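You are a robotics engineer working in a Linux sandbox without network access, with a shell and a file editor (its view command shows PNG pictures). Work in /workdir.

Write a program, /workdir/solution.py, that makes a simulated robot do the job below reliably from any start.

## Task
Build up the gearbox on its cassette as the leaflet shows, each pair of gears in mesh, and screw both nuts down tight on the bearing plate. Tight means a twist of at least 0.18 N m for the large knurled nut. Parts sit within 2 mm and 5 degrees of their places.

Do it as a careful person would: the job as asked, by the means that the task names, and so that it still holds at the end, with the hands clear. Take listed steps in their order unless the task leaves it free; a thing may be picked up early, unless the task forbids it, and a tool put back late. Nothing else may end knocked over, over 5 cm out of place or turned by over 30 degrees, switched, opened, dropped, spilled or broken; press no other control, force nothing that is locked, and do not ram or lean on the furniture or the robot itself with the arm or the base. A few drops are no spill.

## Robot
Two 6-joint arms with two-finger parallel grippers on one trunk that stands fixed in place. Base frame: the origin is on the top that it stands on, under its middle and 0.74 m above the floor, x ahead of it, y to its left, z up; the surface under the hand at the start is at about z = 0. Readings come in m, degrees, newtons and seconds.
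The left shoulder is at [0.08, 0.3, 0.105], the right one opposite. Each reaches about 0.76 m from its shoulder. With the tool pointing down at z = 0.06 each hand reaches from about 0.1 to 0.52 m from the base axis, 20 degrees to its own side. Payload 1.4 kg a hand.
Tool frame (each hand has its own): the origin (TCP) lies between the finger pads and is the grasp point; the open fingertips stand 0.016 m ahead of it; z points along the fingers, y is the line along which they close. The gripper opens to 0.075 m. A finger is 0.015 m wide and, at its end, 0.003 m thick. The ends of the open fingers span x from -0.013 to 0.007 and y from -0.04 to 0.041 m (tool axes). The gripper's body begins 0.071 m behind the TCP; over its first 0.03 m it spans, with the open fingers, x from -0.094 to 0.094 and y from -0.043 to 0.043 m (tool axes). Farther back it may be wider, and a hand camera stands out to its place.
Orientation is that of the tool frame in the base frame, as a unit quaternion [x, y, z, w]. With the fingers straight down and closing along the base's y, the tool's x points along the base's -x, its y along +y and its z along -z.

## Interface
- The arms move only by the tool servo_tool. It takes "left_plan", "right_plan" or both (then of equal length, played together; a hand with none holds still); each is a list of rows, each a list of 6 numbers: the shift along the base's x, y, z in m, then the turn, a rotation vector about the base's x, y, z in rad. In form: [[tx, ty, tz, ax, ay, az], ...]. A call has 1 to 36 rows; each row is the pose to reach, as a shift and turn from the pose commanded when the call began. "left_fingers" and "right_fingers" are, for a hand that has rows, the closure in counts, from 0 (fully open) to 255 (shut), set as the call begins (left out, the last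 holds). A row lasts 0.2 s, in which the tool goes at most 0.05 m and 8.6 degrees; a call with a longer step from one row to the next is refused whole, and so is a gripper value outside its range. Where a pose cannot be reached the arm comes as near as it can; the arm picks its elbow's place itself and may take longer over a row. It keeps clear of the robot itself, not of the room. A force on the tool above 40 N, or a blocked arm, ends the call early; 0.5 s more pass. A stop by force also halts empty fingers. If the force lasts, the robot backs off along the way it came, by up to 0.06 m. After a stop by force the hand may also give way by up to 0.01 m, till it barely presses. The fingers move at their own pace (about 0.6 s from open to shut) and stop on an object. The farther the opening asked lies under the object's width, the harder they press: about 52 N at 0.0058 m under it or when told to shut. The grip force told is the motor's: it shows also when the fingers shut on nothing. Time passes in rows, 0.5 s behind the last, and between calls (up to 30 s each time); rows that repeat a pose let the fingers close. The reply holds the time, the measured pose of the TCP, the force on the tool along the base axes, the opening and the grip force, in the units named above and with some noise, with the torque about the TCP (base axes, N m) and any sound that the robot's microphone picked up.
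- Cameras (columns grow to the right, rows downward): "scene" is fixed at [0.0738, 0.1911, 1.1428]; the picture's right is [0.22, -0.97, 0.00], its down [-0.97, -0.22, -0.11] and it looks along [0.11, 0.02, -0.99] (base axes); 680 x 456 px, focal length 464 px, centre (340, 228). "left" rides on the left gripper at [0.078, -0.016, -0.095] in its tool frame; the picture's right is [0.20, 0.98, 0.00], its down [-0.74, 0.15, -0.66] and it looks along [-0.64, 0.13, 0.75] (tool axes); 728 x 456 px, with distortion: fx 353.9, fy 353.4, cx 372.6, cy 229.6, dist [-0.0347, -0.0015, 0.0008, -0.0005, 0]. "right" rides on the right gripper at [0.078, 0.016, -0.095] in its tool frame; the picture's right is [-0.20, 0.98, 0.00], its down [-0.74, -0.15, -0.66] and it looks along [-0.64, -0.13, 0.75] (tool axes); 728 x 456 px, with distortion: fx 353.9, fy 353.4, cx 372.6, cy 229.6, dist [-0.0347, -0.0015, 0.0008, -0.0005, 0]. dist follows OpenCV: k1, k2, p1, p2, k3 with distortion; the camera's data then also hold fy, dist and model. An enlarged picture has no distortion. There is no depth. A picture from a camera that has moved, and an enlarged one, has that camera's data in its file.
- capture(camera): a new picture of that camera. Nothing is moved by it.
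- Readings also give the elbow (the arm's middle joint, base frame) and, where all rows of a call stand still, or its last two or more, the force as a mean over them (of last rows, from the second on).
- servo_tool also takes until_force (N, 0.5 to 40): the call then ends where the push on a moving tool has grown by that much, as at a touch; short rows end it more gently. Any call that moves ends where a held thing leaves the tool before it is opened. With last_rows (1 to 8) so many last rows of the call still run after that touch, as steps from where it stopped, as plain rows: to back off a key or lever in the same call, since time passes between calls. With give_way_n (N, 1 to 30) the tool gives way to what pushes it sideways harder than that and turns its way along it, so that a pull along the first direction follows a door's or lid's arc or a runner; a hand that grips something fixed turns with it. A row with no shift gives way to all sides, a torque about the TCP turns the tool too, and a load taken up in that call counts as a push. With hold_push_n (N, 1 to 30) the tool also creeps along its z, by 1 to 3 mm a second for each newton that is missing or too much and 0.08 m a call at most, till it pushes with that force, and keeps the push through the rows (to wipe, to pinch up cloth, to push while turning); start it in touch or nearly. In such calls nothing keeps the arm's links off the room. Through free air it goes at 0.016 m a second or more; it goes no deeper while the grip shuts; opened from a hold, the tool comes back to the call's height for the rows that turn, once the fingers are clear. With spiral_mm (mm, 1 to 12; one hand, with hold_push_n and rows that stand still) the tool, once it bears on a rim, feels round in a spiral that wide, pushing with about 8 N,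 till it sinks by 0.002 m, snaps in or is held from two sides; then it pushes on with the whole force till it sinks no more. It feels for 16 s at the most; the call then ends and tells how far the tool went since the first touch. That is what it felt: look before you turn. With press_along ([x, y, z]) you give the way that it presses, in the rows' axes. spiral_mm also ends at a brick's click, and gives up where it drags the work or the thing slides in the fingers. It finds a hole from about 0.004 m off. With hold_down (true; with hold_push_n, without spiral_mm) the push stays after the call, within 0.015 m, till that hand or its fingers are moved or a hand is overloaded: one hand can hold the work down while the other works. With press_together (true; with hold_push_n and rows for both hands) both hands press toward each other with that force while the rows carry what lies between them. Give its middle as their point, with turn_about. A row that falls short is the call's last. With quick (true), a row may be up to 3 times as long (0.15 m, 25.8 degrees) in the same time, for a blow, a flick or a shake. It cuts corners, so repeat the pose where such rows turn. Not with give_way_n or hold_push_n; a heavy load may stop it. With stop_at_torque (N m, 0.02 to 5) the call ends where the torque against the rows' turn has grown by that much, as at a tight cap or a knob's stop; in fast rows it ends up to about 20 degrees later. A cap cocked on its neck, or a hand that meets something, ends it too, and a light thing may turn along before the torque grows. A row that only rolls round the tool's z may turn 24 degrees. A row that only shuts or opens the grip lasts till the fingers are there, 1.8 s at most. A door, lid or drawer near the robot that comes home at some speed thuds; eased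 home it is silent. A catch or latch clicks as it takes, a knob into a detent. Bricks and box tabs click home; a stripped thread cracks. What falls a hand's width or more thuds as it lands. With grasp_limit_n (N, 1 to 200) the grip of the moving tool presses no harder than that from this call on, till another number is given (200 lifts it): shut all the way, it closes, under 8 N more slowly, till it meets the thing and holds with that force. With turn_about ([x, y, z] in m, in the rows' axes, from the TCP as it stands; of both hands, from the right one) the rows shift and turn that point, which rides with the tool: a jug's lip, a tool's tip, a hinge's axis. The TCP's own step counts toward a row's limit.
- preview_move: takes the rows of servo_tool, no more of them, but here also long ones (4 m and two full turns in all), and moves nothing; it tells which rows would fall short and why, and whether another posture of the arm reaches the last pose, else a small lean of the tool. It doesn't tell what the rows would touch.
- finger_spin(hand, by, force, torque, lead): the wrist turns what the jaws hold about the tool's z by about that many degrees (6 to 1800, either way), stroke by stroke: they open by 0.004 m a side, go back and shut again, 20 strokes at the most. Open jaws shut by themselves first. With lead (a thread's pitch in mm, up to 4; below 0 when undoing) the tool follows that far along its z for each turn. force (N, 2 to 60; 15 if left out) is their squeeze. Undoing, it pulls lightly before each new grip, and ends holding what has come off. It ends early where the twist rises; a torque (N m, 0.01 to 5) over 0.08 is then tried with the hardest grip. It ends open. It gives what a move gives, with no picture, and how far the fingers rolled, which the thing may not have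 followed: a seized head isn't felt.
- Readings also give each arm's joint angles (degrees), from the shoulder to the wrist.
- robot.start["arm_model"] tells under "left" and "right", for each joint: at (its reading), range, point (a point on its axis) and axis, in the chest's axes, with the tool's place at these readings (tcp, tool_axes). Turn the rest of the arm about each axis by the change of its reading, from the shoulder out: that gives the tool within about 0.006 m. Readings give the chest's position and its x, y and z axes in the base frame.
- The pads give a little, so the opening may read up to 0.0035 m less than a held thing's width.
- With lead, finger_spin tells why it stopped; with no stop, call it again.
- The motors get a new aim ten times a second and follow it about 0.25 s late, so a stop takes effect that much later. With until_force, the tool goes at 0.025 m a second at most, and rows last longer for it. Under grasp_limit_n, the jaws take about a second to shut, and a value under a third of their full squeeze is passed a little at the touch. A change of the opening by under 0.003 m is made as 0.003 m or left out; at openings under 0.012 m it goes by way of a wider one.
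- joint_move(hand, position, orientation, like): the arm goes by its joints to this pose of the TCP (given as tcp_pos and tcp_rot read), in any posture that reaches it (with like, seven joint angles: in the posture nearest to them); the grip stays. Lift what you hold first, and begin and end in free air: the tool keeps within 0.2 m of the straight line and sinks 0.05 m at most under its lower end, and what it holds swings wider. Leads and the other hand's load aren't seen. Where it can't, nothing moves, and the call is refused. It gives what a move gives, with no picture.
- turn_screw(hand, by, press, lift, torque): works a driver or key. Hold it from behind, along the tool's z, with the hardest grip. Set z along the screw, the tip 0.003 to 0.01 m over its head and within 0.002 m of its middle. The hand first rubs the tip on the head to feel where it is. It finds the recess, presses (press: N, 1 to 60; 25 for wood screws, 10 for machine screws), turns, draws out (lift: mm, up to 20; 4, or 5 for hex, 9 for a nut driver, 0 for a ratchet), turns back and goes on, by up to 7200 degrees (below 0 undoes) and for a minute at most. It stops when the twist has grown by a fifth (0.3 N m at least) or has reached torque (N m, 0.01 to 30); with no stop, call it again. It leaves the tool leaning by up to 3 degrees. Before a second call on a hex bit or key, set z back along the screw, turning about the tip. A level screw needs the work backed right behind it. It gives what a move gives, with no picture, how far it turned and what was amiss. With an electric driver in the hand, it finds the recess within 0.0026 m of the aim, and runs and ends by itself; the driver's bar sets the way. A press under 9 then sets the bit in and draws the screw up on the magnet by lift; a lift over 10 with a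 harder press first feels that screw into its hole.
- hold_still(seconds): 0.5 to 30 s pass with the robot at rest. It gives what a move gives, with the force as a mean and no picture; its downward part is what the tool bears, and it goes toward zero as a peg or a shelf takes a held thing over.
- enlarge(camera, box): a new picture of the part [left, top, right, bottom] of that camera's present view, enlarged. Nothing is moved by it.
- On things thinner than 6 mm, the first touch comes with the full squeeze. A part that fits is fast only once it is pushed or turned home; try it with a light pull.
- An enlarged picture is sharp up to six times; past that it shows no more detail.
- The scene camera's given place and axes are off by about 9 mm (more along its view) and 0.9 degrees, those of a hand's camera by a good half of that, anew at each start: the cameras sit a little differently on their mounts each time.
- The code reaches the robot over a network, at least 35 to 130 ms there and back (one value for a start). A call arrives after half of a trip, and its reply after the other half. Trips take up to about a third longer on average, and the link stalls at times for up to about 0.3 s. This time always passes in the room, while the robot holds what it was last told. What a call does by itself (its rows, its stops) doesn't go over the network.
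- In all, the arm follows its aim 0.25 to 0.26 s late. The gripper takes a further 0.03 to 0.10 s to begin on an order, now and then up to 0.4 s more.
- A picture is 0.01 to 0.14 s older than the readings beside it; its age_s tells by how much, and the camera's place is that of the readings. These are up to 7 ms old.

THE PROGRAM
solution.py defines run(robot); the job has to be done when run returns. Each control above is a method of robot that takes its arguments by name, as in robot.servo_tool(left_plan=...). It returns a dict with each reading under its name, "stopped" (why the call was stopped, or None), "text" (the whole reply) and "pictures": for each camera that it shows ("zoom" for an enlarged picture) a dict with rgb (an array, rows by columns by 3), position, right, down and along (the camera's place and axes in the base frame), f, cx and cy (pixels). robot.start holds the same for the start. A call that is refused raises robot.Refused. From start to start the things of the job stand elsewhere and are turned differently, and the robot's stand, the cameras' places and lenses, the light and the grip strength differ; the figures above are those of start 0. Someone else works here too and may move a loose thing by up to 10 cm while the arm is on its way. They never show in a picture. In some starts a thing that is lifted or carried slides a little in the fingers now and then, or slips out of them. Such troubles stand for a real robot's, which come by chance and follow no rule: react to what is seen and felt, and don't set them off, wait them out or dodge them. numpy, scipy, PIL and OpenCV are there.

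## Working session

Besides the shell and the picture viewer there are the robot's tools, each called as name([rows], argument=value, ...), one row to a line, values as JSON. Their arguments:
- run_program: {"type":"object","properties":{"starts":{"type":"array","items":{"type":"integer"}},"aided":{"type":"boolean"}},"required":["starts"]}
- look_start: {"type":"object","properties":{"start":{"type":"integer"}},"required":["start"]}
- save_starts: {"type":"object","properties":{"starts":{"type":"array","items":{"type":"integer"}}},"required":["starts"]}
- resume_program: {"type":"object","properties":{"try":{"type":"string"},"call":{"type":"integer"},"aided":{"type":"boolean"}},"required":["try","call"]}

Start 0 reads:
t: 0.0
left_tcp_pos: [0.3967, 0.2951, 0.1127]
left_tcp_rot: [-0.001, 1.0, -0.004, -0.009]
left_ft_force: [-0.8, 0.1, -0.1]
left_torque: [-0.01, 0.0, 0.0]
left_grip_width: 0.0749
left_grip_force: 0.1
left_joint angles: [0.5, 25.3, 0.0, 76.6, 79.1, 89.5, 0.6]
left_elbow: [0.1929, 0.2992, 0.3439]
right_tcp_pos: [0.3973, -0.2955, 0.1191]
right_tcp_rot: [0.0, 1.0, 0.003, -0.016]
right_ft_force: [-0.8, 0.3, 1.1]
right_torque: [0.0, 0.0, 0.03]
right_grip_width: 0.0749
right_grip_force: 0.1
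right_joint angles: [0.5, 26.3, 0.0, 73.7, 81.7, 89.5, 0.5]
right_elbow: [0.197, -0.2992, 0.3419]
chest position: [-0.0001, -0.0, 0.105]
chest axes: [[1.0, 0.0, 0.0], [0.0, 1.0, 0.0], [0.0, 0.0, 1.0]]
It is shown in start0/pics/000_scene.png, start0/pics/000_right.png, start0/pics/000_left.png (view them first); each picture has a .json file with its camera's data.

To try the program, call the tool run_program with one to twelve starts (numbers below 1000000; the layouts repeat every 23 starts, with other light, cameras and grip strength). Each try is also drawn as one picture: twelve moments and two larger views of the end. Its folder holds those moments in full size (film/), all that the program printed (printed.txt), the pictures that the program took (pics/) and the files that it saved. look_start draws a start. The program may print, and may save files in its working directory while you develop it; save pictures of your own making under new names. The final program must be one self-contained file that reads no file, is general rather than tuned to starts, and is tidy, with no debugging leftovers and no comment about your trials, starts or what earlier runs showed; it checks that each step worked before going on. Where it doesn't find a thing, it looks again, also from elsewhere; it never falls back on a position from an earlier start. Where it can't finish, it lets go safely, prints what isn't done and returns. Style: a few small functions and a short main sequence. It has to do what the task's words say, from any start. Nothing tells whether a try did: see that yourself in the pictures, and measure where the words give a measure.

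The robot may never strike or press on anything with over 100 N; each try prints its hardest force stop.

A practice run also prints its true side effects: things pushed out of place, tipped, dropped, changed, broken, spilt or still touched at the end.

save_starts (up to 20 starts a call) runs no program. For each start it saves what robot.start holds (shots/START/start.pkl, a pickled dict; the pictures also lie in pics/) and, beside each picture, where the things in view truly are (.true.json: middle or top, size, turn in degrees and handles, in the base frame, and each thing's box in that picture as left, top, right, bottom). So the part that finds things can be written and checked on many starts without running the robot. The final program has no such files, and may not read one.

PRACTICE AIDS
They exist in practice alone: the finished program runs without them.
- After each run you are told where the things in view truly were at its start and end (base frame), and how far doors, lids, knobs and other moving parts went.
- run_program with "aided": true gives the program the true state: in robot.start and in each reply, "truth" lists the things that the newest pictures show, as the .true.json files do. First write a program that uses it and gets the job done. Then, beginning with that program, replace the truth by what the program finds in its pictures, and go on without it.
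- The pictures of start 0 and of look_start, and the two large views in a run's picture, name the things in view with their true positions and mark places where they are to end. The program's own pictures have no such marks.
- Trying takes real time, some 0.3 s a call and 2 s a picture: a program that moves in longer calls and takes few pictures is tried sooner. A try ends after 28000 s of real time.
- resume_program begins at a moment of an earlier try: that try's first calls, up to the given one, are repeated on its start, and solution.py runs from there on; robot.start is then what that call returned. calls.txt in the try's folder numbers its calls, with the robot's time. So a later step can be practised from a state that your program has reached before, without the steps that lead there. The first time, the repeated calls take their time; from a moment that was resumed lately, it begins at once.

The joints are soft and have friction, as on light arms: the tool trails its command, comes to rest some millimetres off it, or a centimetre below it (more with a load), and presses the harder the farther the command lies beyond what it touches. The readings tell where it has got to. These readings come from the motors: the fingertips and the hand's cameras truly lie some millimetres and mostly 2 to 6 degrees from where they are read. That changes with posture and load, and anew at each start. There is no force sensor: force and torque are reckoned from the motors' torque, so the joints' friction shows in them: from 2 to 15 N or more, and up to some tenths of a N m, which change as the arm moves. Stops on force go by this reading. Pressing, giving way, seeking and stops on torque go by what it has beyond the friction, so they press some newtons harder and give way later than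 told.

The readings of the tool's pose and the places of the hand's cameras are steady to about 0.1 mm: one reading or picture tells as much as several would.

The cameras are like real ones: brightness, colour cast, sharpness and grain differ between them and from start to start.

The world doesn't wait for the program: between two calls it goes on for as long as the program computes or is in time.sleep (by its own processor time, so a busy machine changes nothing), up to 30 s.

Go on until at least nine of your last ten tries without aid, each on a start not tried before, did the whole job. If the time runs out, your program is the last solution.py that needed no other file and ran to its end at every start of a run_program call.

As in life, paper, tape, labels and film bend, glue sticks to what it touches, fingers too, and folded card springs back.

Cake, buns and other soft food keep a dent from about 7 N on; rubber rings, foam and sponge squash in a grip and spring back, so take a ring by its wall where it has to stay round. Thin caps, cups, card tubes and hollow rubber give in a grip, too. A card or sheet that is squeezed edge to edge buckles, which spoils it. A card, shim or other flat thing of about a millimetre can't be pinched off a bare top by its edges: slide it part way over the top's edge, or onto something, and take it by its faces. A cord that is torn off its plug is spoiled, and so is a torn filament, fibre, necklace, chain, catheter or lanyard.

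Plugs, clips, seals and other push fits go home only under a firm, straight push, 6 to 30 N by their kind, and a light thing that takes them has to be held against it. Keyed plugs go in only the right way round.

```bash
cd /workdir; ls -laR . | head -50; cat start0/pics/*.json; nproc; free -g; python3 -c "import cv2, scipy, numpy, sys; print(cv2.__version__, scipy.__version__, numpy.__version__, sys.version)"
```

```text
.:
total 16
drwxr-xr-x  4 agent agent 4096 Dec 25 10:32 .
drwxr-xr-x 22 root  root  4096 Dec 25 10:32 ..
drwxr-xr-x  2 agent agent 4096 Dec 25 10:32 pics
drwxr-xr-x  3 agent agent 4096 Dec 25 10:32 start0

./pics:
total 8
drwxr-xr-x 2 agent agent 4096 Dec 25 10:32 .
drwxr-xr-x 4 agent agent 4096 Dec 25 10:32 ..

./start0:
total 12
drwxr-xr-x 3 agent agent 4096 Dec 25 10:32 .
drwxr-xr-x 4 agent agent 4096 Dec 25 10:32 ..
drwxr-xr-x 2 agent agent 4096 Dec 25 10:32 pics

./start0/pics:
total 1328
drwxr-xr-x 2 agent agent   4096 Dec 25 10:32 .
drwxr-xr-x 3 agent agent   4096 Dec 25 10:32 ..
-rw-r--r-- 1 agent agent    279 Jan  1  1970 000_left.json
-rw-r--r-- 1 agent agent 506369 Jan  1  1970 000_left.png
-rw-r--r-- 1 agent agent    278 Jan  1  1970 000_right.json
-rw-r--r-- 1 agent agent 315993 Jan  1  1970 000_right.png
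-rw-r--r-- 1 agent agent    197 Jan  1  1970 000_scene.json
-rw-r--r-- 1 agent agent 510806 Jan  1  1970 000_scene.png
{"position": [0.3196, 0.2793, 0.2077], "right": [-0.2056, 0.9786, -0.0049], "down": [0.7491, 0.1605, 0.6428], "along": [0.6298, 0.1284, -0.7661], "f": 353.9, "cx": 372.6, "cy": 229.6, "fy": 353.4, "dist": [-0.0347, -0.0015, 0.0008, -0.0005, 0], "model": "radial", "age_s": 0.019}{"position": [0.3225, -0.2811, 0.2163], "right": [0.2025, 0.9793, 0.0019], "down": [0.7589, -0.158, 0.6318], "along": [0.619, -0.1265, -0.7752], "f": 353.9, "cx": 372.6, "cy": 229.6, "fy": 353.4, "dist": [-0.0347, -0.0015, 0.0008, -0.0005, 0], "model": "radial", "age_s": 0.021}{"position": [0.0738, 0.1911, 1.1428], "right": [0.2222, -0.975, 0.0], "down": [-0.9693, -0.2209, -0.1084], "along": [0.1057, 0.0241, -0.9941], "f": 463.9, "cx": 340.0, "cy": 228.0, "age_s": 0.026}2
               total        used        free      shared  buff/cache   available
Mem:               3           0           3           0           0           3
Swap:              0           0           0
4.12.0 1.16.1 2.3.5 3.13.15 (main, Aug  5 2026, 12:25:43) [GCC 15.3.0]
```

View /workdir/start0/pics/000_scene.png

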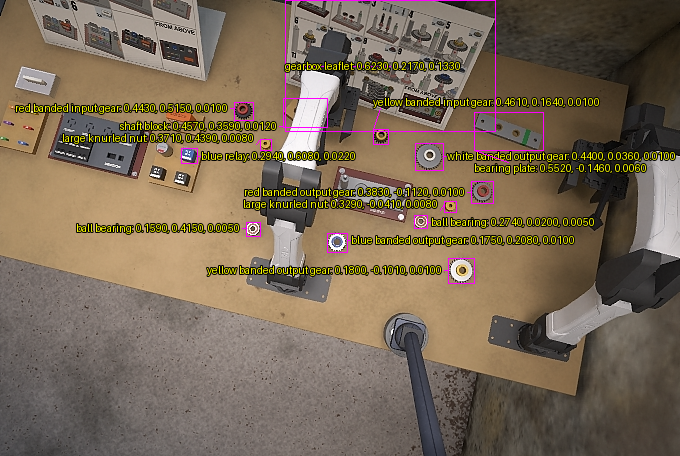

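View /workdir/start0/pics/000_right.png

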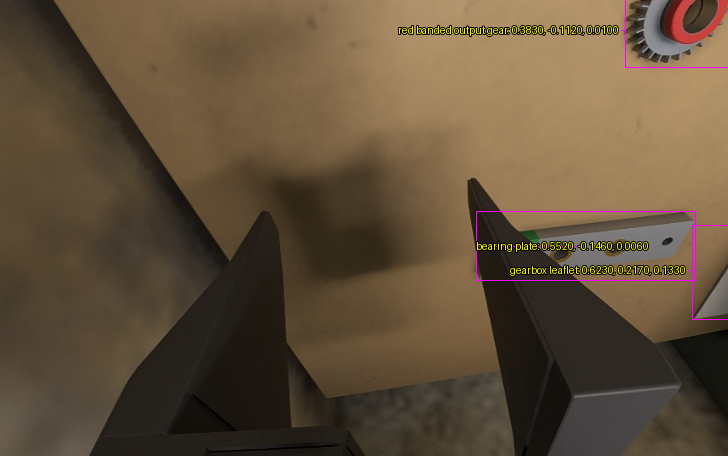

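View /workdir/start0/pics/000_left.png

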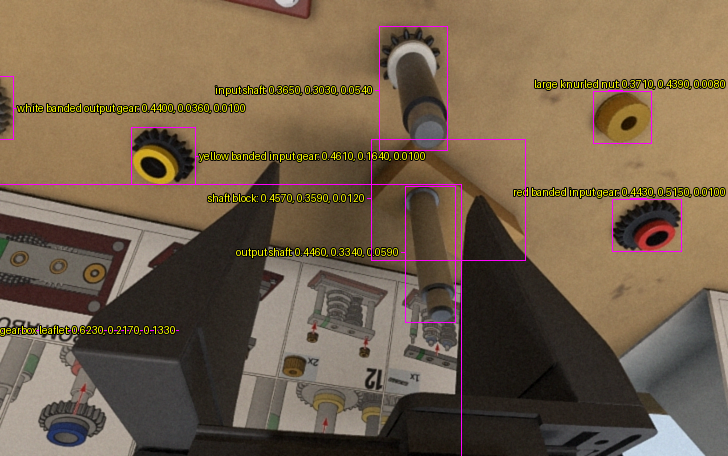

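save_starts(starts=[0,1,2,3,4,5,6,7,8,9,10,11,12,13,14,15,16,17,18,19])

```text
shots/0: start.pkl, pics/000_scene.true.json, pics/000_right.true.json, pics/000_left.true.json
shots/1: start.pkl, pics/000_scene.true.json, pics/000_right.true.json, pics/000_left.true.json
shots/2: start.pkl, pics/000_scene.true.json, pics/000_right.true.json, pics/000_left.true.json
shots/3: start.pkl, pics/000_scene.true.json, pics/000_right.true.json, pics/000_left.true.json
shots/4: start.pkl, pics/000_scene.true.json, pics/000_right.true.json, pics/000_left.true.json
shots/5: start.pkl, pics/000_scene.true.json, pics/000_right.true.json, pics/000_left.true.json
shots/6: start.pkl, pics/000_scene.true.json, pics/000_right.true.json, pics/000_left.true.json
shots/7: start.pkl, pics/000_scene.true.json, pics/000_right.true.json, pics/000_left.true.json
shots/8: start.pkl, pics/000_scene.true.json, pics/000_right.true.json, pics/000_left.true.json
shots/9: start.pkl, pics/000_scene.true.json, pics/000_right.true.json, pics/000_left.true.json
shots/10: start.pkl, pics/000_scene.true.json, pics/000_right.true.json, pics/000_left.true.json
shots/11: start.pkl, pics/000_scene.true.json, pics/000_right.true.json, pics/000_left.true.json
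shots/12: start.pkl, pics/000_scene.true.json, pics/000_right.true.json, pics/000_left.true.json
shots/13: start.pkl, pics/000_scene.true.json, pics/000_right.true.json, pics/000_left.true.json
shots/14: start.pkl, pics/000_scene.true.json, pics/000_right.true.json, pics/000_left.true.json
shots/15: start.pkl, pics/000_scene.true.json, pics/000_right.true.json, pics/000_left.true.json
shots/16: start.pkl, pics/000_scene.true.json, pics/000_right.true.json, pics/000_left.true.json
shots/17: start.pkl, pics/000_scene.true.json, pics/000_right.true.json, pics/000_left.true.json
shots/18: start.pkl, pics/000_scene.true.json, pics/000_right.true.json, pics/000_left.true.json
shots/19: start.pkl, pics/000_scene.true.json, pics/000_right.true.json, pics/000_left.true.json
```

look_start(start=1)

```text
t: 0.0
left_tcp_pos: [0.3963, 0.2949, 0.1122]
left_tcp_rot: [-0.001, 1.0, -0.004, -0.009]
left_ft_force: [0.1, -0.5, 0.9]
left_torque: [0.01, 0.04, 0.01]
left_grip_width: 0.0749
left_grip_force: 0.1
left_joint angles: [0.5, 25.3, 0.0, 76.7, 79.2, 89.5, 0.6]
left_elbow: [0.1928, 0.2988, 0.3441]
right_tcp_pos: [0.3965, -0.2959, 0.119]
right_tcp_rot: [0.002, 1.0, 0.004, -0.017]
right_ft_force: [1.3, -0.6, -0.3]
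right_torque: [0.02, -0.04, 0.01]
right_grip_width: 0.0749
right_grip_force: 0.0
right_joint angles: [0.4, 26.4, 0.0, 73.7, 81.9, 89.6, 0.7]
right_elbow: [0.1969, -0.2991, 0.3421]
chest position: [0.0001, -0.0001, 0.1049]
chest axes: [[1.0, 0.0, 0.0], [0.0, 1.0, 0.0], [0.0, 0.0, 1.0]]
pictures: runs/002_start1/pics/000_scene.png, runs/002_start1/pics/000_right.png, runs/002_start1/pics/000_left.png
```

save_starts(starts=[20,21,22,23,24,25,26,27,28,29,30,31,32,33,34,35,36,37,38,39])

```text
shots/20: start.pkl, pics/000_scene.true.json, pics/000_right.true.json, pics/000_left.true.json
shots/21: start.pkl, pics/000_scene.true.json, pics/000_right.true.json, pics/000_left.true.json
shots/22: start.pkl, pics/000_scene.true.json, pics/000_right.true.json, pics/000_left.true.json
shots/23: start.pkl, pics/000_scene.true.json, pics/000_right.true.json, pics/000_left.true.json
shots/24: start.pkl, pics/000_scene.true.json, pics/000_right.true.json, pics/000_left.true.json
shots/25: start.pkl, pics/000_scene.true.json, pics/000_right.true.json, pics/000_left.true.json
shots/26: start.pkl, pics/000_scene.true.json, pics/000_right.true.json, pics/000_left.true.json
shots/27: start.pkl, pics/000_scene.true.json, pics/000_right.true.json, pics/000_left.true.json
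shots/28: start.pkl, pics/000_scene.true.json, pics/000_right.true.json, pics/000_left.true.json
shots/29: start.pkl, pics/000_scene.true.json, pics/000_right.true.json, pics/000_left.true.json
shots/30: start.pkl, pics/000_scene.true.json, pics/000_right.true.json, pics/000_left.true.json
shots/31: start.pkl, pics/000_scene.true.json, pics/000_right.true.json, pics/000_left.true.json
shots/32: start.pkl, pics/000_scene.true.json, pics/000_right.true.json, pics/000_left.true.json
shots/33: start.pkl, pics/000_scene.true.json, pics/000_right.true.json, pics/000_left.true.json
shots/34: start.pkl, pics/000_scene.true.json, pics/000_right.true.json, pics/000_left.true.json
shots/35: start.pkl, pics/000_scene.true.json, pics/000_right.true.json, pics/000_left.true.json
shots/36: start.pkl, pics/000_scene.true.json, pics/000_right.true.json, pics/000_left.true.json
shots/37: start.pkl, pics/000_scene.true.json, pics/000_right.true.json, pics/000_left.true.json
shots/38: start.pkl, pics/000_scene.true.json, pics/000_right.true.json, pics/000_left.true.json
shots/39: start.pkl, pics/000_scene.true.json, pics/000_right.true.json, pics/000_left.true.json
```

```bash
cd /workdir; ls shots/0 shots/0/pics; cat shots/0/pics/*.true.json; python3 -c "
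import pickle
d=pickle.load(open('shots/0/start.pkl','rb'))
for k,v in d.items():
    if k=='pictures':
        for c,p in v.items(): print(c,{a:(b if a!='rgb' else b.shape) for a,b in p.items()})
    else: print(k, v)
"
```

```text
shots/0:
pics
start.pkl

shots/0/pics:
000_left.json
000_left.png
000_left.true.json
000_right.json
000_right.png
000_right.true.json
000_scene.json
000_scene.png
000_scene.true.json
{"time_s": 0.0, "things": [{"name": "ball bearing", "centre": [0.159, 0.415, 0.005], "size": [0.032, 0.032, 0.01], "yaw": -167.0, "tilt": 0, "foot_top_z": [0.0, 0.01]}, {"name": "ball bearing", "centre": [0.274, 0.02, 0.005], "size": [0.032, 0.032, 0.01], "yaw": 62.0, "tilt": 0, "foot_top_z": [0.0, 0.01]}, {"name": "input shaft", "centre": [0.365, 0.303, 0.054], "size": [0.029, 0.03, 0.109], "yaw": -17.0, "tilt": 0, "foot_top_z": [0.0, 0.109], "box": [379, 26, 447, 150]}, {"name": "output shaft", "centre": [0.446, 0.334, 0.059], "size": [0.022, 0.022, 0.109], "yaw": -115.0, "tilt": 0, "foot_top_z": [0.005, 0.114], "box": [405, 186, 455, 322]}, {"name": "white banded output gear", "centre": [0.44, 0.036, 0.01], "size": [0.07, 0.07, 0.019], "yaw": -121.0, "tilt": 0, "foot_top_z": [0.0, 0.019], "box": [-7, 76, 13, 139]}, {"name": "yellow banded output gear", "centre": [0.18, -0.101, 0.01], "size": [0.062, 0.062, 0.019], "yaw": 68.0, "tilt": 0, "foot_top_z": [0.0, 0.019]}, {"name": "yellow banded input gear", "centre": [0.461, 0.164, 0.01], "size": [0.037, 0.038, 0.019], "yaw": -123.0, "tilt": 0, "foot_top_z": [0.0, 0.019], "box": [131, 127, 195, 184]}, {"name": "red banded output gear", "centre": [0.383, -0.112, 0.01], "size": [0.054, 0.054, 0.019], "yaw": 109.0, "tilt": 0, "foot_top_z": [0.0, 0.019]}, {"name": "red banded input gear", "centre": [0.443, 0.515, 0.01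], "size": [0.046, 0.046, 0.019], "yaw": -26.0, "tilt": 0, "foot_top_z": [0.0, 0.019], "box": [612, 199, 681, 251]}, {"name": "blue banded output gear", "centre": [0.175, 0.208, 0.01], "size": [0.048, 0.047, 0.019], "yaw": -126.0, "tilt": 0, "foot_top_z": [0.0, 0.019]}, {"name": "bearing plate", "centre": [0.552, -0.146, 0.006], "size": [0.168, 0.04, 0.012], "yaw": -97.0, "tilt": 0, "foot_top_z": [0.0, 0.012]}, {"name": "large knurled nut", "centre": [0.371, 0.439, 0.008], "size": [0.026, 0.026, 0.015], "yaw": -44.0, "tilt": 0, "foot_top_z": [0.0, 0.015], "box": [593, 91, 651, 143]}, {"name": "large knurled nut", "centre": [0.329, -0.041, 0.008], "size": [0.026, 0.026, 0.015], "yaw": 131.0, "tilt": 0, "foot_top_z": [0.0, 0.015]}, {"name": "shaft block", "centre": [0.457, 0.359, 0.012], "size": [0.104, 0.044, 0.024], "yaw": -115.0, "tilt": 0, "foot_top_z": [0.0, 0.024], "box": [371, 139, 525, 260]}, {"name": "gearbox leaflet", "centre": [0.623, 0.217, 0.133], "size": [0.42, 0.193, 0.265], "yaw": -93.0, "tilt": 0, "foot_top_z": [0.0, 0.265], "box": [-8, 184, 461, 473]}, {"name": "blue relay", "centre": [0.294, 0.608, 0.022], "size": [0.028, 0.028, 0.037], "yaw": -90.0, "tilt": 0, "foot_top_z": [0.003, 0.04]}]}{"time_s": 0.0, "things": [{"name": "ball bearing", "centre": [0.159, 0.415, 0.005], "size": [0.032, 0.032, 0.01], "yaw": -167.0, "tilt": 0, "foot_top_z": [0.0, 0.01]}, {"name": "ball bearing", "centre": [0.274, 0.02, 0.005], "size": [0.032, 0.032, 0.01], "yaw": 62.0, "tilt": 0, "foot_top_z": [0.0, 0.01]}, {"name": "input shaft", "centre": [0.365, 0.303, 0.054], "size": [0.029, 0.03, 0.109], "yaw": -17.0, "tilt": 0, "foot_top_z": [0.0, 0.109]}, {"name": "output shaft", "centre": [0.446, 0.334, 0.059], "size": [0.022, 0.022, 0.109], "yaw": -115.0, "tilt": 0, "foot_top_z":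 [0.005, 0.114]}, {"name": "white banded output gear", "centre": [0.44, 0.036, 0.01], "size": [0.07, 0.07, 0.019], "yaw": -121.0, "tilt": 0, "foot_top_z": [0.0, 0.019]}, {"name": "yellow banded output gear", "centre": [0.18, -0.101, 0.01], "size": [0.062, 0.062, 0.019], "yaw": 68.0, "tilt": 0, "foot_top_z": [0.0, 0.019]}, {"name": "yellow banded input gear", "centre": [0.461, 0.164, 0.01], "size": [0.037, 0.038, 0.019], "yaw": -123.0, "tilt": 0, "foot_top_z": [0.0, 0.019]}, {"name": "red banded output gear", "centre": [0.383, -0.112, 0.01], "size": [0.054, 0.054, 0.019], "yaw": 109.0, "tilt": 0, "foot_top_z": [0.0, 0.019], "box": [625, -8, 738, 67]}, {"name": "red banded input gear", "centre": [0.443, 0.515, 0.01], "size": [0.046, 0.046, 0.019], "yaw": -26.0, "tilt": 0, "foot_top_z": [0.0, 0.019]}, {"name": "blue banded output gear", "centre": [0.175, 0.208, 0.01], "size": [0.048, 0.047, 0.019], "yaw": -126.0, "tilt": 0, "foot_top_z": [0.0, 0.019]}, {"name": "bearing plate", "centre": [0.552, -0.146, 0.006], "size": [0.168, 0.04, 0.012], "yaw": -97.0, "tilt": 0, "foot_top_z": [0.0, 0.012], "box": [476, 211, 695, 280]}, {"name": "large knurled nut", "centre": [0.371, 0.439, 0.008], "size": [0.026, 0.026, 0.015], "yaw": -44.0, "tilt": 0, "foot_top_z": [0.0, 0.015]}, {"name": "large knurled nut", "centre": [0.329, -0.041, 0.008], "size": [0.026, 0.026, 0.015], "yaw": 131.0, "tilt": 0, "foot_top_z": [0.0, 0.015]}, {"name": "shaft block", "centre": [0.457, 0.359, 0.012], "size": [0.104, 0.044, 0.024], "yaw": -115.0, "tilt": 0, "foot_top_z": [0.0, 0.024]}, {"name": "gearbox leaflet", "centre": [0.623, 0.217, 0.133], "size": [0.42, 0.193, 0.265], "yaw": -93.0, "tilt": 0, "foot_top_z": [0.0, 0.265], "box": [692, 225, 752, 319]}, {"name": "blue relay", "centre": [0.294, 0.608, 0.022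], "size": [0.028, 0.028, 0.037], "yaw": -90.0, "tilt": 0, "foot_top_z": [0.003, 0.04]}]}{"time_s": 0.0, "things": [{"name": "ball bearing", "centre": [0.159, 0.415, 0.005], "size": [0.032, 0.032, 0.01], "yaw": -167.0, "tilt": 0, "foot_top_z": [0.0, 0.01], "box": [246, 222, 260, 236]}, {"name": "ball bearing", "centre": [0.274, 0.02, 0.005], "size": [0.032, 0.032, 0.01], "yaw": 62.0, "tilt": 0, "foot_top_z": [0.0, 0.01], "box": [414, 215, 427, 228]}, {"name": "input shaft", "centre": [0.365, 0.303, 0.054], "size": [0.029, 0.03, 0.109], "yaw": -17.0, "tilt": 0, "foot_top_z": [0.0, 0.109]}, {"name": "output shaft", "centre": [0.446, 0.334, 0.059], "size": [0.022, 0.022, 0.109], "yaw": -115.0, "tilt": 0, "foot_top_z": [0.005, 0.114]}, {"name": "white banded output gear", "centre": [0.44, 0.036, 0.01], "size": [0.07, 0.07, 0.019], "yaw": -121.0, "tilt": 0, "foot_top_z": [0.0, 0.019], "box": [415, 143, 443, 170]}, {"name": "yellow banded output gear", "centre": [0.18, -0.101, 0.01], "size": [0.062, 0.062, 0.019], "yaw": 68.0, "tilt": 0, "foot_top_z": [0.0, 0.019], "box": [448, 258, 474, 283]}, {"name": "yellow banded input gear", "centre": [0.461, 0.164, 0.01], "size": [0.037, 0.038, 0.019], "yaw": -123.0, "tilt": 0, "foot_top_z": [0.0, 0.019], "box": [373, 129, 388, 144]}, {"name": "red banded output gear", "centre": [0.383, -0.112, 0.01], "size": [0.054, 0.054, 0.019], "yaw": 109.0, "tilt": 0, "foot_top_z": [0.0, 0.019], "box": [471, 181, 493, 203]}, {"name": "red banded input gear", "centre": [0.443, 0.515, 0.01], "size": [0.046, 0.046, 0.019], "yaw": -26.0, "tilt": 0, "foot_top_z": [0.0, 0.019], "box": [234, 102, 253, 120]}, {"name": "blue banded output gear", "centre": [0.175, 0.208, 0.01], "size": [0.048, 0.047, 0.019], "yaw": -126.0, "tilt": 0, "foot_top_z": [0.0, 0.019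], "box": [327, 233, 347, 252]}, {"name": "bearing plate", "centre": [0.552, -0.146, 0.006], "size": [0.168, 0.04, 0.012], "yaw": -97.0, "tilt": 0, "foot_top_z": [0.0, 0.012], "box": [474, 112, 543, 150]}, {"name": "large knurled nut", "centre": [0.371, 0.439, 0.008], "size": [0.026, 0.026, 0.015], "yaw": -44.0, "tilt": 0, "foot_top_z": [0.0, 0.015], "box": [260, 139, 271, 150]}, {"name": "large knurled nut", "centre": [0.329, -0.041, 0.008], "size": [0.026, 0.026, 0.015], "yaw": 131.0, "tilt": 0, "foot_top_z": [0.0, 0.015], "box": [444, 201, 456, 212]}, {"name": "shaft block", "centre": [0.457, 0.359, 0.012], "size": [0.104, 0.044, 0.024], "yaw": -115.0, "tilt": 0, "foot_top_z": [0.0, 0.024], "box": [283, 98, 327, 127]}, {"name": "gearbox leaflet", "centre": [0.623, 0.217, 0.133], "size": [0.42, 0.193, 0.265], "yaw": -93.0, "tilt": 0, "foot_top_z": [0.0, 0.265], "box": [285, 0, 495, 131]}, {"name": "blue relay", "centre": [0.294, 0.608, 0.022], "size": [0.028, 0.028, 0.037], "yaw": -90.0, "tilt": 0, "foot_top_z": [0.003, 0.04], "box": [181, 148, 197, 163]}]}stopped None
text t: 0.0
left_tcp_pos: [0.3967, 0.2951, 0.1127]
left_tcp_rot: [-0.001, 1.0, -0.004, -0.009]
left_ft_force: [-0.8, 0.1, -0.1]
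left_torque: [-0.01, 0.0, 0.0]
left_grip_width: 0.0749
left_grip_force: 0.1
left_joint angles: [0.5, 25.3, 0.0, 76.6, 79.1, 89.5, 0.6]
left_elbow: [0.1929, 0.2992, 0.3439]
right_tcp_pos: [0.3973, -0.2955, 0.1191]
right_tcp_rot: [0.0, 1.0, 0.003, -0.016]
right_ft_force: [-0.8, 0.3, 1.1]
right_torque: [0.0, 0.0, 0.03]
right_grip_width: 0.0749
right_grip_force: 0.1
right_joint angles: [0.5, 26.3, 0.0, 73.7, 81.7, 89.5, 0.5]
right_elbow: [0.197, -0.2992, 0.3419]
chest position: [-0.0001, -0.0, 0.105]
chest axes: [[1.0, 0.0, 0.0], [0.0, 1.0, 0.0], [0.0, 0.0, 1.0]]
t 0.0
left_tcp_pos [0.3967, 0.2951, 0.1127]
left_tcp_rot [-0.001, 1.0, -0.004, -0.009]
left_ft_force [-0.8, 0.1, -0.1]
left_torque [-0.01, 0.0, 0.0]
left_grip_width 0.0749
left_grip_force 0.1
left_joint angles [0.5, 25.3, 0.0, 76.6, 79.1, 89.5, 0.6]
left_elbow [0.1929, 0.2992, 0.3439]
right_tcp_pos [0.3973, -0.2955, 0.1191]
right_tcp_rot [0.0, 1.0, 0.003, -0.016]
right_ft_force [-0.8, 0.3, 1.1]
right_torque [0.0, 0.0, 0.03]
right_grip_width 0.0749
right_grip_force 0.1
right_joint angles [0.5, 26.3, 0.0, 73.7, 81.7, 89.5, 0.5]
right_elbow [0.197, -0.2992, 0.3419]
chest position [-0.0001, -0.0, 0.105]
chest axes [[1.0, 0.0, 0.0], [0.0, 1.0, 0.0], [0.0, 0.0, 1.0]]
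scene {'position': array([0.0738, 0.1911, 1.1428]), 'right': array([ 0.2222, -0.975 ,  0.    ]), 'down': array([-0.9693, -0.2209, -0.1084]), 'along': array([ 0.1057,  0.0241, -0.9941]), 'f': 463.9, 'cx': 340.0, 'cy': 228.0, 'age_s': 0.026, 'rgb': (456, 680, 3)}
right {'position': array([ 0.3225, -0.2811,  0.2163]), 'right': array([0.2025, 0.9793, 0.0019]), 'down': array([ 0.7589, -0.158 ,  0.6318]), 'along': array([ 0.619 , -0.1265, -0.7752]), 'f': 353.9, 'cx': 372.6, 'cy': 229.6, 'fy': 353.4, 'dist': array([-0.0347, -0.0015,  0.0008, -0.0005,  0.    ]), 'model': 'radial', 'age_s': 0.021, 'rgb': (456, 728, 3)}
left {'position': array([0.3196, 0.2793, 0.2077]), 'right': array([-0.2056,  0.9786, -0.0049]), 'down': array([0.7491, 0.1605, 0.6428]), 'along': array([ 0.6298,  0.1284, -0.7661]), 'f': 353.9, 'cx': 372.6, 'cy': 229.6, 'fy': 353.4, 'dist': array([-0.0347, -0.0015,  0.0008, -0.0005,  0.    ]), 'model': 'radial', 'age_s': 0.019, 'rgb': (456, 728, 3)}
arm_model {'left': {'at': [0.5, 25.28, 0.0, 76.55, 79.14, 89.48, 0.6], 'range': [[-148.0, 173.0], [-88.0, 118.0], [0.0, 0.0], [2.0, 175.0], [-88.0, 88.0], [2.0, 178.0], [-118.0, 118.0]], 'point': [[0.06, 0.3, -0.0409], [0.08, 0.2998, 0.0], [0.08, 0.2998, 0.0], [0.1927, 0.2988, 0.2388], [0.4448, 0.2966, 0.2472], [0.4831, 0.2963, 0.1726], [0.443, 0.2963, 0.138]], 'axis': [[0.0, 0.0, -1.0], [0.0087, 1.0, 0.0], [0.0, 0.0, 0.0], [0.0087, 1.0, 0.0], [0.0087, 1.0, 0.0], [0.9998, -0.0087, -0.017], [0.0171, 0.0089, 0.9998]], 'slides': [False, False, False, False, False, False, False], 'tcp': [0.3967, 0.2951, 0.0077], 'tool_axes': [[-0.9999, -0.0017, 0.0171], [-0.0019, 1.0, -0.0089], [-0.0171, -0.0089, -0.9998]]}, 'right': {'at': [0.49, 26.34, 0.0, 73.72, 81.74, 89.54, 0.48], 'range': [[-148.0, 173.0], [-88.0, 118.0], [0.0, 0.0],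 [2.0, 175.0], [-88.0, 88.0], [2.0, 178.0], [-118.0, 118.0]], 'point': [[0.06, -0.3, -0.0409], [0.08, -0.2998, 0.0], [0.08, -0.2998, 0.0], [0.1971, -0.2988, 0.2366], [0.4488, -0.2966, 0.2529], [0.486, -0.2963, 0.1777], [0.4454, -0.2964, 0.1437]], 'axis': [[0.0, 0.0, 1.0], [-0.0086, 1.0, 0.0], [0.0, 0.0, 0.0], [-0.0086, 1.0, 0.0], [-0.0086, 1.0, 0.0], [-0.9995, -0.0086, 0.0314], [-0.0314, 0.0077, -0.9995]], 'slides': [False, False, False, False, False, False, False], 'tcp': [0.3973, -0.2954, 0.0141], 'tool_axes': [[-0.9995, -0.0002, 0.0314], [0.0001, 1.0, 0.0077], [-0.0314, 0.0077, -0.9995]]}}
```

View /workdir/runs/002_start1/pics/000_scene.png

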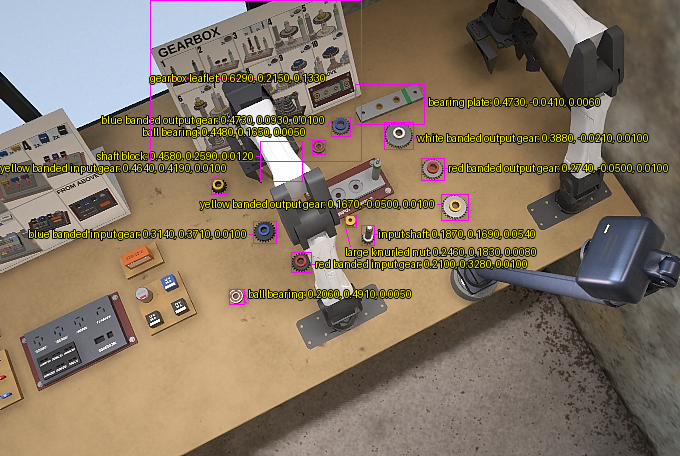

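```bash
cd /workdir; cat > tools_layouts.py <<'E'
import json,pickle,numpy as np
for s in range(40):
    th={}
    L=[]
    for c in ['scene','left','right']:
        d=json.load(open(f'shots/{s}/pics/000_{c}.true.json'))
        for t in d['things']:
            k=(t['name'],tuple(t['centre']))
            if k not in th: th[k]=t
    st=pickle.load(open(f'shots/{s}/start.pkl','rb'))
    print('START',s,len(th),st['pictures']['scene']['position'],st['pictures']['scene']['f'],st['left_tcp_pos'],st['right_tcp_pos'],st['arm_model']['left']['point'][0],st['arm_model']['right']['point'][0])
    if s<3 or s in(23,24):
      for k,t in sorted(th.items()): print('   ',t['name'],t['centre'],t['size'],t['yaw'],t['tilt'],t['foot_top_z'], {a:b for a,b in t.items() if a not in('name','centre','size','yaw','tilt','foot_top_z','box')})
E
python3 tools_layouts.py
cat > solution.py <<'E'
import numpy as np
def run(robot):
    r=robot.enlarge(camera="scene", box=[280,0,500,140])
    print(r['text'])
    r=robot.enlarge(camera="scene", box=[280,0,390,70])
    r=robot.enlarge(camera="scene", box=[390,0,500,70])
    r=robot.enlarge(camera="scene", box=[390,60,500,130])
    r=robot.enlarge(camera="scene", box=[320,160,430,230])
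    print(r['pictures']['zoom']['rgb'].shape, {a:b for a,b in r['pictures']['zoom'].items() if a!='rgb'})
E
```

```text
START 0 16 [0.0738 0.1911 1.1428] 463.9 [0.3967, 0.2951, 0.1127] [0.3973, -0.2955, 0.1191] [0.06, 0.3, -0.0409] [0.06, -0.3, -0.0409]
    ball bearing [0.159, 0.415, 0.005] [0.032, 0.032, 0.01] -167.0 0 [0.0, 0.01] {}
    ball bearing [0.274, 0.02, 0.005] [0.032, 0.032, 0.01] 62.0 0 [0.0, 0.01] {}
    bearing plate [0.552, -0.146, 0.006] [0.168, 0.04, 0.012] -97.0 0 [0.0, 0.012] {}
    blue banded output gear [0.175, 0.208, 0.01] [0.048, 0.047, 0.019] -126.0 0 [0.0, 0.019] {}
    blue relay [0.294, 0.608, 0.022] [0.028, 0.028, 0.037] -90.0 0 [0.003, 0.04] {}
    gearbox leaflet [0.623, 0.217, 0.133] [0.42, 0.193, 0.265] -93.0 0 [0.0, 0.265] {}
    input shaft [0.365, 0.303, 0.054] [0.029, 0.03, 0.109] -17.0 0 [0.0, 0.109] {}
    large knurled nut [0.329, -0.041, 0.008] [0.026, 0.026, 0.015] 131.0 0 [0.0, 0.015] {}
    large knurled nut [0.371, 0.439, 0.008] [0.026, 0.026, 0.015] -44.0 0 [0.0, 0.015] {}
    output shaft [0.446, 0.334, 0.059] [0.022, 0.022, 0.109] -115.0 0 [0.005, 0.114] {}
    red banded input gear [0.443, 0.515, 0.01] [0.046, 0.046, 0.019] -26.0 0 [0.0, 0.019] {}
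    red banded output gear [0.383, -0.112, 0.01] [0.054, 0.054, 0.019] 109.0 0 [0.0, 0.019] {}
    shaft block [0.457, 0.359, 0.012] [0.104, 0.044, 0.024] -115.0 0 [0.0, 0.024] {}
    white banded output gear [0.44, 0.036, 0.01] [0.07, 0.07, 0.019] -121.0 0 [0.0, 0.019] {}
    yellow banded input gear [0.461, 0.164, 0.01] [0.037, 0.038, 0.019] -123.0 0 [0.0, 0.019] {}
    yellow banded output gear [0.18, -0.101, 0.01] [0.062, 0.062, 0.019] 68.0 0 [0.0, 0.019] {}
START 1 16 [-0.1335  0.4167  1.3869] 626.4 [0.3963, 0.2949, 0.1122] [0.3965, -0.2959, 0.119] [0.06, 0.3, -0.0409] [0.06, -0.3, -0.0409]
    ball bearing [0.206, 0.491, 0.005] [0.032, 0.032, 0.01] 54.0 0 [0.0, 0.01] {}
    ball bearing [0.448, 0.165, 0.005] [0.032, 0.032, 0.01] 146.0 0 [0.0, 0.01] {}
    bearing plate [0.473, -0.041, 0.006] [0.168, 0.04, 0.012] -93.0 0 [0.0, 0.012] {}
    blue banded input gear [0.314, 0.371, 0.01] [0.052, 0.052, 0.019] -155.0 0 [0.0, 0.019] {}
    blue banded output gear [0.473, 0.093, 0.01] [0.048, 0.047, 0.019] 132.0 0 [0.0, 0.019] {}
    gearbox leaflet [0.629, 0.215, 0.133] [0.42, 0.193, 0.265] -92.0 0 [0.0, 0.265] {}
    input shaft [0.187, 0.169, 0.054] [0.029, 0.03, 0.109] 173.0 0 [0.0, 0.109] {}
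    large knurled nut [0.246, 0.183, 0.008] [0.026, 0.026, 0.015] 148.0 0 [0.0, 0.015] {}
    large knurled nut [0.376, 0.244, 0.008] [0.026, 0.026, 0.015] -26.0 0 [0.0, 0.015] {}
    output shaft [0.47, 0.235, 0.059] [0.022, 0.022, 0.109] -64.0 0 [0.005, 0.114] {}
    red banded input gear [0.21, 0.328, 0.01] [0.046, 0.046, 0.019] 90.0 0 [0.0, 0.019] {}
    red banded output gear [0.274, -0.05, 0.01] [0.054, 0.054, 0.019] 77.0 0 [0.0, 0.019] {}
    shaft block [0.458, 0.259, 0.012] [0.104, 0.044, 0.024] -64.0 0 [0.0, 0.024] {}
    white banded output gear [0.388, -0.021, 0.01] [0.07, 0.07, 0.019] 2.0 0 [0.0, 0.019] {}
    yellow banded input gear [0.464, 0.419, 0.01] [0.037, 0.038, 0.019] 86.0 0 [0.0, 0.019] {}
    yellow banded output gear [0.167, -0.05, 0.01] [0.062, 0.062, 0.019] -19.0 0 [0.0, 0.019] {}
START 2 16 [-0.6046  0.9139  0.6526] 626.4 [0.3969, 0.2954, 0.1124] [0.3967, -0.2949, 0.1188] [0.06, 0.3, -0.0409] [0.06, -0.3, -0.0409]
    ball bearing [0.162, 0.304, 0.005] [0.032, 0.032, 0.01] 119.0 0 [0.0, 0.01] {}
    ball bearing [0.385, 0.36, 0.005] [0.032, 0.032, 0.01] -29.0 0 [0.0, 0.01] {}
    bearing plate [0.482, -0.135, 0.006] [0.168, 0.04, 0.012] -83.0 0 [0.0, 0.012] {}
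    blue banded input gear [0.412, 0.165, 0.01] [0.052, 0.052, 0.019] -131.0 0 [0.0, 0.019] {}
    blue banded output gear [0.243, -0.149, 0.01] [0.048, 0.047, 0.019] 78.0 0 [0.0, 0.019] {}
    blue relay [0.294, 0.608, 0.022] [0.028, 0.028, 0.037] -90.0 0 [0.003, 0.04] {}
    gearbox leaflet [0.635, 0.056, 0.133] [0.42, 0.193, 0.265] -89.0 0 [0.0, 0.265] {}
    input shaft [0.16, 0.173, 0.054] [0.029, 0.03, 0.109] 27.0 0 [0.0, 0.109] {}
    large knurled nut [0.232, 0.237, 0.008] [0.026, 0.026, 0.015] 131.0 0 [0.0, 0.015] {}
    large knurled nut [0.312, 0.349, 0.008] [0.026, 0.026, 0.015] -25.0 0 [0.0, 0.015] {}
    output shaft [0.466, 0.355, 0.059] [0.022, 0.022, 0.109] -104.0 0 [0.005, 0.114] {}
    red banded input gear [0.263, 0.463, 0.01] [0.046, 0.046, 0.019] 5.0 0 [0.0, 0.019] {}
    red banded output gear [0.289, -0.037, 0.01] [0.054, 0.054, 0.019] 92.0 0 [0.0, 0.019] {}
    shaft block [0.473, 0.381, 0.012] [0.104, 0.044, 0.024] -104.0 0 [0.0, 0.024] {}
    yellow banded input gear [0.374, 0.504, 0.01] [0.037, 0.038, 0.019] -33.0 0 [0.0, 0.019] {}
    yellow banded output gear [0.135, -0.028, 0.01] [0.062, 0.062, 0.019] 159.0 0 [0.0, 0.019] {}
START 3 16 [-0.0313  0.2854  1.0549] 502.1 [0.3967, 0.2955, 0.1132] [0.3969, -0.2954, 0.1191] [0.06, 0.3, -0.0409] [0.06, -0.3, -0.0409]
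START 4 16 [-0.1937 -0.3157  0.9155] 553.8 [0.3961, 0.2956, 0.1124] [0.3968, -0.2955, 0.1193] [0.06, 0.3, -0.0409] [0.06, -0.3, -0.0409]
START 5 16 [-0.1473  0.9701  1.0661] 626.4 [0.3959, 0.2955, 0.1125] [0.3969, -0.2959, 0.1188] [0.06, 0.3, -0.0409] [0.06, -0.3, -0.0409]
START 6 16 [-0.5714  1.2386  1.0896] 626.4 [0.3948, 0.2951, 0.1175] [0.3978, -0.2952, 0.1196] [0.06, 0.3, -0.0409] [0.06, -0.3, -0.0409]
START 7 16 [0.0621 0.1193 1.117 ] 596.6 [0.3978, 0.295, 0.1181] [0.3985, -0.295, 0.1275] [0.06, 0.3, -0.0409] [0.06, -0.3, -0.0409]
START 8 16 [ 0.0669 -0.0548  1.1026] 626.4 [0.1889, 0.6281, 0.1042] [0.3978, -0.2954, 0.1193] [0.06, 0.3, -0.0409] [0.06, -0.3, -0.0409]
START 9 16 [-0.4846  0.8642  0.9375] 626.4 [0.393, 0.2951, 0.1133] [0.399, -0.2955, 0.1188] [0.06, 0.3, -0.0409] [0.06, -0.3, -0.0409]
START 10 16 [0.005  0.0568 1.1384] 494.6 [0.1885, 0.6297, 0.1199] [0.4, -0.2954, 0.1264] [0.06, 0.3, -0.0409] [0.06, -0.3, -0.0409]
START 11 16 [-0.0395  0.6587  1.0071] 573.1 [0.3983, 0.2948, 0.1073] [0.3972, -0.2954, 0.1191] [0.06, 0.3, -0.0409] [0.06, -0.3, -0.0409]
START 12 16 [-0.583   1.2287  1.1558] 626.4 [0.3924, 0.2954, 0.1171] [0.394, -0.2949, 0.123] [0.06, 0.3, -0.0409] [0.06, -0.3, -0.0409]
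START 13 16 [-0.1387  0.3184  1.0028] 626.4 [0.3941, 0.2958, 0.1183] [0.3969, -0.2954, 0.122] [0.06, 0.3, -0.0409] [0.06, -0.3, -0.0409]
START 14 16 [-0.369   1.1753  0.5095] 626.4 [0.3975, 0.2951, 0.1224] [0.3992, -0.2955, 0.1262] [0.06, 0.3, -0.0409] [0.06, -0.3, -0.0409]
START 15 16 [-0.6497  1.3215  1.083 ] 626.4 [0.3986, 0.2954, 0.1119] [0.3972, -0.2951, 0.1193] [0.06, 0.3, -0.0409] [0.06, -0.3, -0.0409]
START 16 16 [-0.3018  0.44    0.7845] 626.4 [0.3925, 0.2946, 0.1136] [0.3974, -0.2954, 0.1194] [0.06, 0.3, -0.0409] [0.06, -0.3, -0.0409]
START 17 16 [-0.1514 -0.3452  0.8794] 515.0 [0.3982, 0.295, 0.121] [0.3933, -0.2954, 0.1177] [0.06, 0.3, -0.0409] [0.06, -0.3, -0.0409]
START 18 16 [-0.0963  0.4575  0.8347] 626.4 [0.3971, 0.2953, 0.1113] [0.3974, -0.2947, 0.1174] [0.06, 0.3, -0.0409] [0.06, -0.3, -0.0409]
START 19 16 [-0.3473  0.9076  1.5132] 626.4 [0.398, 0.2954, 0.1194] [0.3971, -0.2952, 0.1193] [0.06, 0.3, -0.0409] [0.06, -0.3, -0.0409]
START 20 16 [8.8900e-02 5.0000e-04 1.1122e+00] 466.0 [0.3964, 0.2951, 0.1128] [0.3963, -0.2955, 0.1195] [0.06, 0.3, -0.0409] [0.06, -0.3, -0.0409]
START 21 16 [-0.3082 -0.1554  1.4289] 626.4 [0.3962, 0.295, 0.1118] [0.3973, -0.2952, 0.1182] [0.06, 0.3, -0.0409] [0.06, -0.3, -0.0409]
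START 22 16 [-0.6496  1.4779  1.5692] 626.4 [0.395, 0.2959, 0.113] [0.397, -0.296, 0.1193] [0.06, 0.3, -0.0409] [0.06, -0.3, -0.0409]
START 23 16 [-0.1791 -0.3148  0.9381] 626.4 [0.3969, 0.295, 0.113] [0.3974, -0.2955, 0.1191] [0.06, 0.3, -0.0409] [0.06, -0.3, -0.0409]
    ball bearing [0.274, 0.02, 0.005] [0.032, 0.032, 0.01] 62.0 0 [0.0, 0.01] {}
    bearing plate [0.552, -0.146, 0.006] [0.168, 0.04, 0.012] -97.0 0 [0.0, 0.012] {}
    blue banded input gear [0.263, 0.317, 0.01] [0.052, 0.052, 0.019] 33.0 0 [0.0, 0.019] {}
    blue banded output gear [0.175, 0.208, 0.01] [0.048, 0.047, 0.019] -126.0 0 [0.0, 0.019] {}
    blue relay [0.294, 0.608, 0.022] [0.028, 0.028, 0.037] -90.0 0 [0.003, 0.04] {}
    gearbox leaflet [0.623, 0.217, 0.133] [0.42, 0.193, 0.265] -93.0 0 [0.0, 0.265] {}
    input shaft [0.365, 0.303, 0.054] [0.029, 0.03, 0.109] -17.0 0 [0.0, 0.109] {}
    large knurled nut [0.329, -0.041, 0.008] [0.026, 0.026, 0.015] 131.0 0 [0.0, 0.015] {}
    large knurled nut [0.371, 0.439, 0.008] [0.026, 0.026, 0.015] -44.0 0 [0.0, 0.015] {}
    output shaft [0.446, 0.334, 0.059] [0.022, 0.022, 0.109] -115.0 0 [0.005, 0.114] {}
    red banded input gear [0.443, 0.515, 0.01] [0.046, 0.046, 0.019] -26.0 0 [0.0, 0.019] {}
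    red banded output gear [0.383, -0.112, 0.01] [0.054, 0.054, 0.019] 109.0 0 [0.0, 0.019] {}
    shaft block [0.457, 0.359, 0.012] [0.104, 0.044, 0.024] -115.0 0 [0.0, 0.024] {}
    white banded output gear [0.44, 0.036, 0.01] [0.07, 0.07, 0.019] -121.0 0 [0.0, 0.019] {}
    yellow banded input gear [0.461, 0.164, 0.01] [0.037, 0.038, 0.019] -123.0 0 [0.0, 0.019] {}
    yellow banded output gear [0.18, -0.101, 0.01] [0.062, 0.062, 0.019] 68.0 0 [0.0, 0.019] {}
START 24 16 [-0.0311  0.3657  1.0538] 489.6 [0.3963, 0.2952, 0.1123] [0.3965, -0.2958, 0.1191] [0.06, 0.3, -0.0409] [0.06, -0.3, -0.0409]
    ball bearing [0.206, 0.491, 0.005] [0.032, 0.032, 0.01] 54.0 0 [0.0, 0.01] {}
    ball bearing [0.448, 0.165, 0.005] [0.032, 0.032, 0.01] 146.0 0 [0.0, 0.01] {}
    bearing plate [0.473, -0.041, 0.006] [0.168, 0.04, 0.012] -93.0 0 [0.0, 0.012] {}
    blue banded input gear [0.314, 0.371, 0.01] [0.052, 0.052, 0.019] -155.0 0 [0.0, 0.019] {}
    blue banded output gear [0.473, 0.093, 0.01] [0.048, 0.047, 0.019] 132.0 0 [0.0, 0.019] {}
    gearbox leaflet [0.629, 0.215, 0.133] [0.42, 0.193, 0.265] -92.0 0 [0.0, 0.265] {}
    input shaft [0.187, 0.169, 0.054] [0.029, 0.03, 0.109] 173.0 0 [0.0, 0.109] {}
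    large knurled nut [0.246, 0.183, 0.008] [0.026, 0.026, 0.015] 148.0 0 [0.0, 0.015] {}
    large knurled nut [0.376, 0.244, 0.008] [0.026, 0.026, 0.015] -26.0 0 [0.0, 0.015] {}
    output shaft [0.47, 0.235, 0.059] [0.022, 0.022, 0.109] -64.0 0 [0.005, 0.114] {}
    red banded input gear [0.21, 0.328, 0.01] [0.046, 0.046, 0.019] 90.0 0 [0.0, 0.019] {}
    red banded output gear [0.274, -0.05, 0.01] [0.054, 0.054, 0.019] 77.0 0 [0.0, 0.019] {}
    shaft block [0.458, 0.259, 0.012] [0.104, 0.044, 0.024] -64.0 0 [0.0, 0.024] {}
    white banded output gear [0.388, -0.021, 0.01] [0.07, 0.07, 0.019] 2.0 0 [0.0, 0.019] {}
    yellow banded input gear [0.464, 0.419, 0.01] [0.037, 0.038, 0.019] 86.0 0 [0.0, 0.019] {}
    yellow banded output gear [0.167, -0.05, 0.01] [0.062, 0.062, 0.019] -19.0 0 [0.0, 0.019] {}
START 25 16 [-0.5374  0.884   0.8057] 626.4 [0.3967, 0.2954, 0.1124] [0.3967, -0.2949, 0.1187] [0.06, 0.3, -0.0409] [0.06, -0.3, -0.0409]
START 26 16 [-0.8118  1.3908  1.5845] 626.4 [0.397, 0.2955, 0.1133] [0.3972, -0.2955, 0.1194] [0.06, 0.3, -0.0409] [0.06, -0.3, -0.0409]
START 27 16 [-0.165  -0.325   0.9244] 560.3 [0.3965, 0.2956, 0.1125] [0.397, -0.2959, 0.1193] [0.06, 0.3, -0.0409] [0.06, -0.3, -0.0409]
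START 28 16 [-0.0749  0.3235  1.4327] 626.4 [0.3957, 0.2956, 0.1123] [0.3968, -0.2959, 0.1188] [0.06, 0.3, -0.0409] [0.06, -0.3, -0.0409]
START 29 16 [-0.4239  1.2489  1.1906] 626.4 [0.3949, 0.295, 0.1174] [0.3981, -0.2951, 0.1197] [0.06, 0.3, -0.0409] [0.06, -0.3, -0.0409]
START 30 16 [-0.0501 -0.0406  1.4414] 626.4 [0.3979, 0.2951, 0.1182] [0.3987, -0.295, 0.1275] [0.06, 0.3, -0.0409] [0.06, -0.3, -0.0409]
START 31 16 [-0.0077 -0.0359  1.0897] 599.4 [0.1886, 0.6284, 0.1041] [0.3979, -0.2956, 0.1195] [0.06, 0.3, -0.0409] [0.06, -0.3, -0.0409]
START 32 16 [ 0.0666 -0.1725  1.072 ] 581.7 [0.3931, 0.295, 0.1131] [0.3987, -0.2953, 0.1188] [0.06, 0.3, -0.0409] [0.06, -0.3, -0.0409]
START 33 16 [0.0336 0.1342 1.1501] 533.9 [0.1886, 0.6299, 0.1199] [0.3998, -0.2957, 0.1264] [0.06, 0.3, -0.0409] [0.06, -0.3, -0.0409]
START 34 16 [-0.1511  0.7797  0.8648] 600.4 [0.3981, 0.2951, 0.1072] [0.3973, -0.2954, 0.1192] [0.06, 0.3, -0.0409] [0.06, -0.3, -0.0409]
START 35 16 [-0.3722  0.8776  1.0298] 626.4 [0.3923, 0.2953, 0.1167] [0.3942, -0.2951, 0.1226] [0.06, 0.3, -0.0409] [0.06, -0.3, -0.0409]
START 36 16 [-0.4049  0.5459  1.1697] 626.4 [0.3943, 0.2955, 0.1186] [0.3968, -0.2954, 0.1222] [0.06, 0.3, -0.0409] [0.06, -0.3, -0.0409]
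START 37 16 [-0.144  -0.2766  0.9301] 616.2 [0.3979, 0.2951, 0.1224] [0.3993, -0.2955, 0.126] [0.06, 0.3, -0.0409] [0.06, -0.3, -0.0409]
START 38 16 [0.0654 1.0698 0.3582] 622.6 [0.3988, 0.2954, 0.1119] [0.397, -0.2948, 0.1193] [0.06, 0.3, -0.0409] [0.06, -0.3, -0.0409]
START 39 15 [-0.1132  0.4302  0.909 ] 603.1 [0.3929, 0.2946, 0.1138] [0.3975, -0.2953, 0.1194] [0.06, 0.3, -0.0409] [0.06, -0.3, -0.0409]
```

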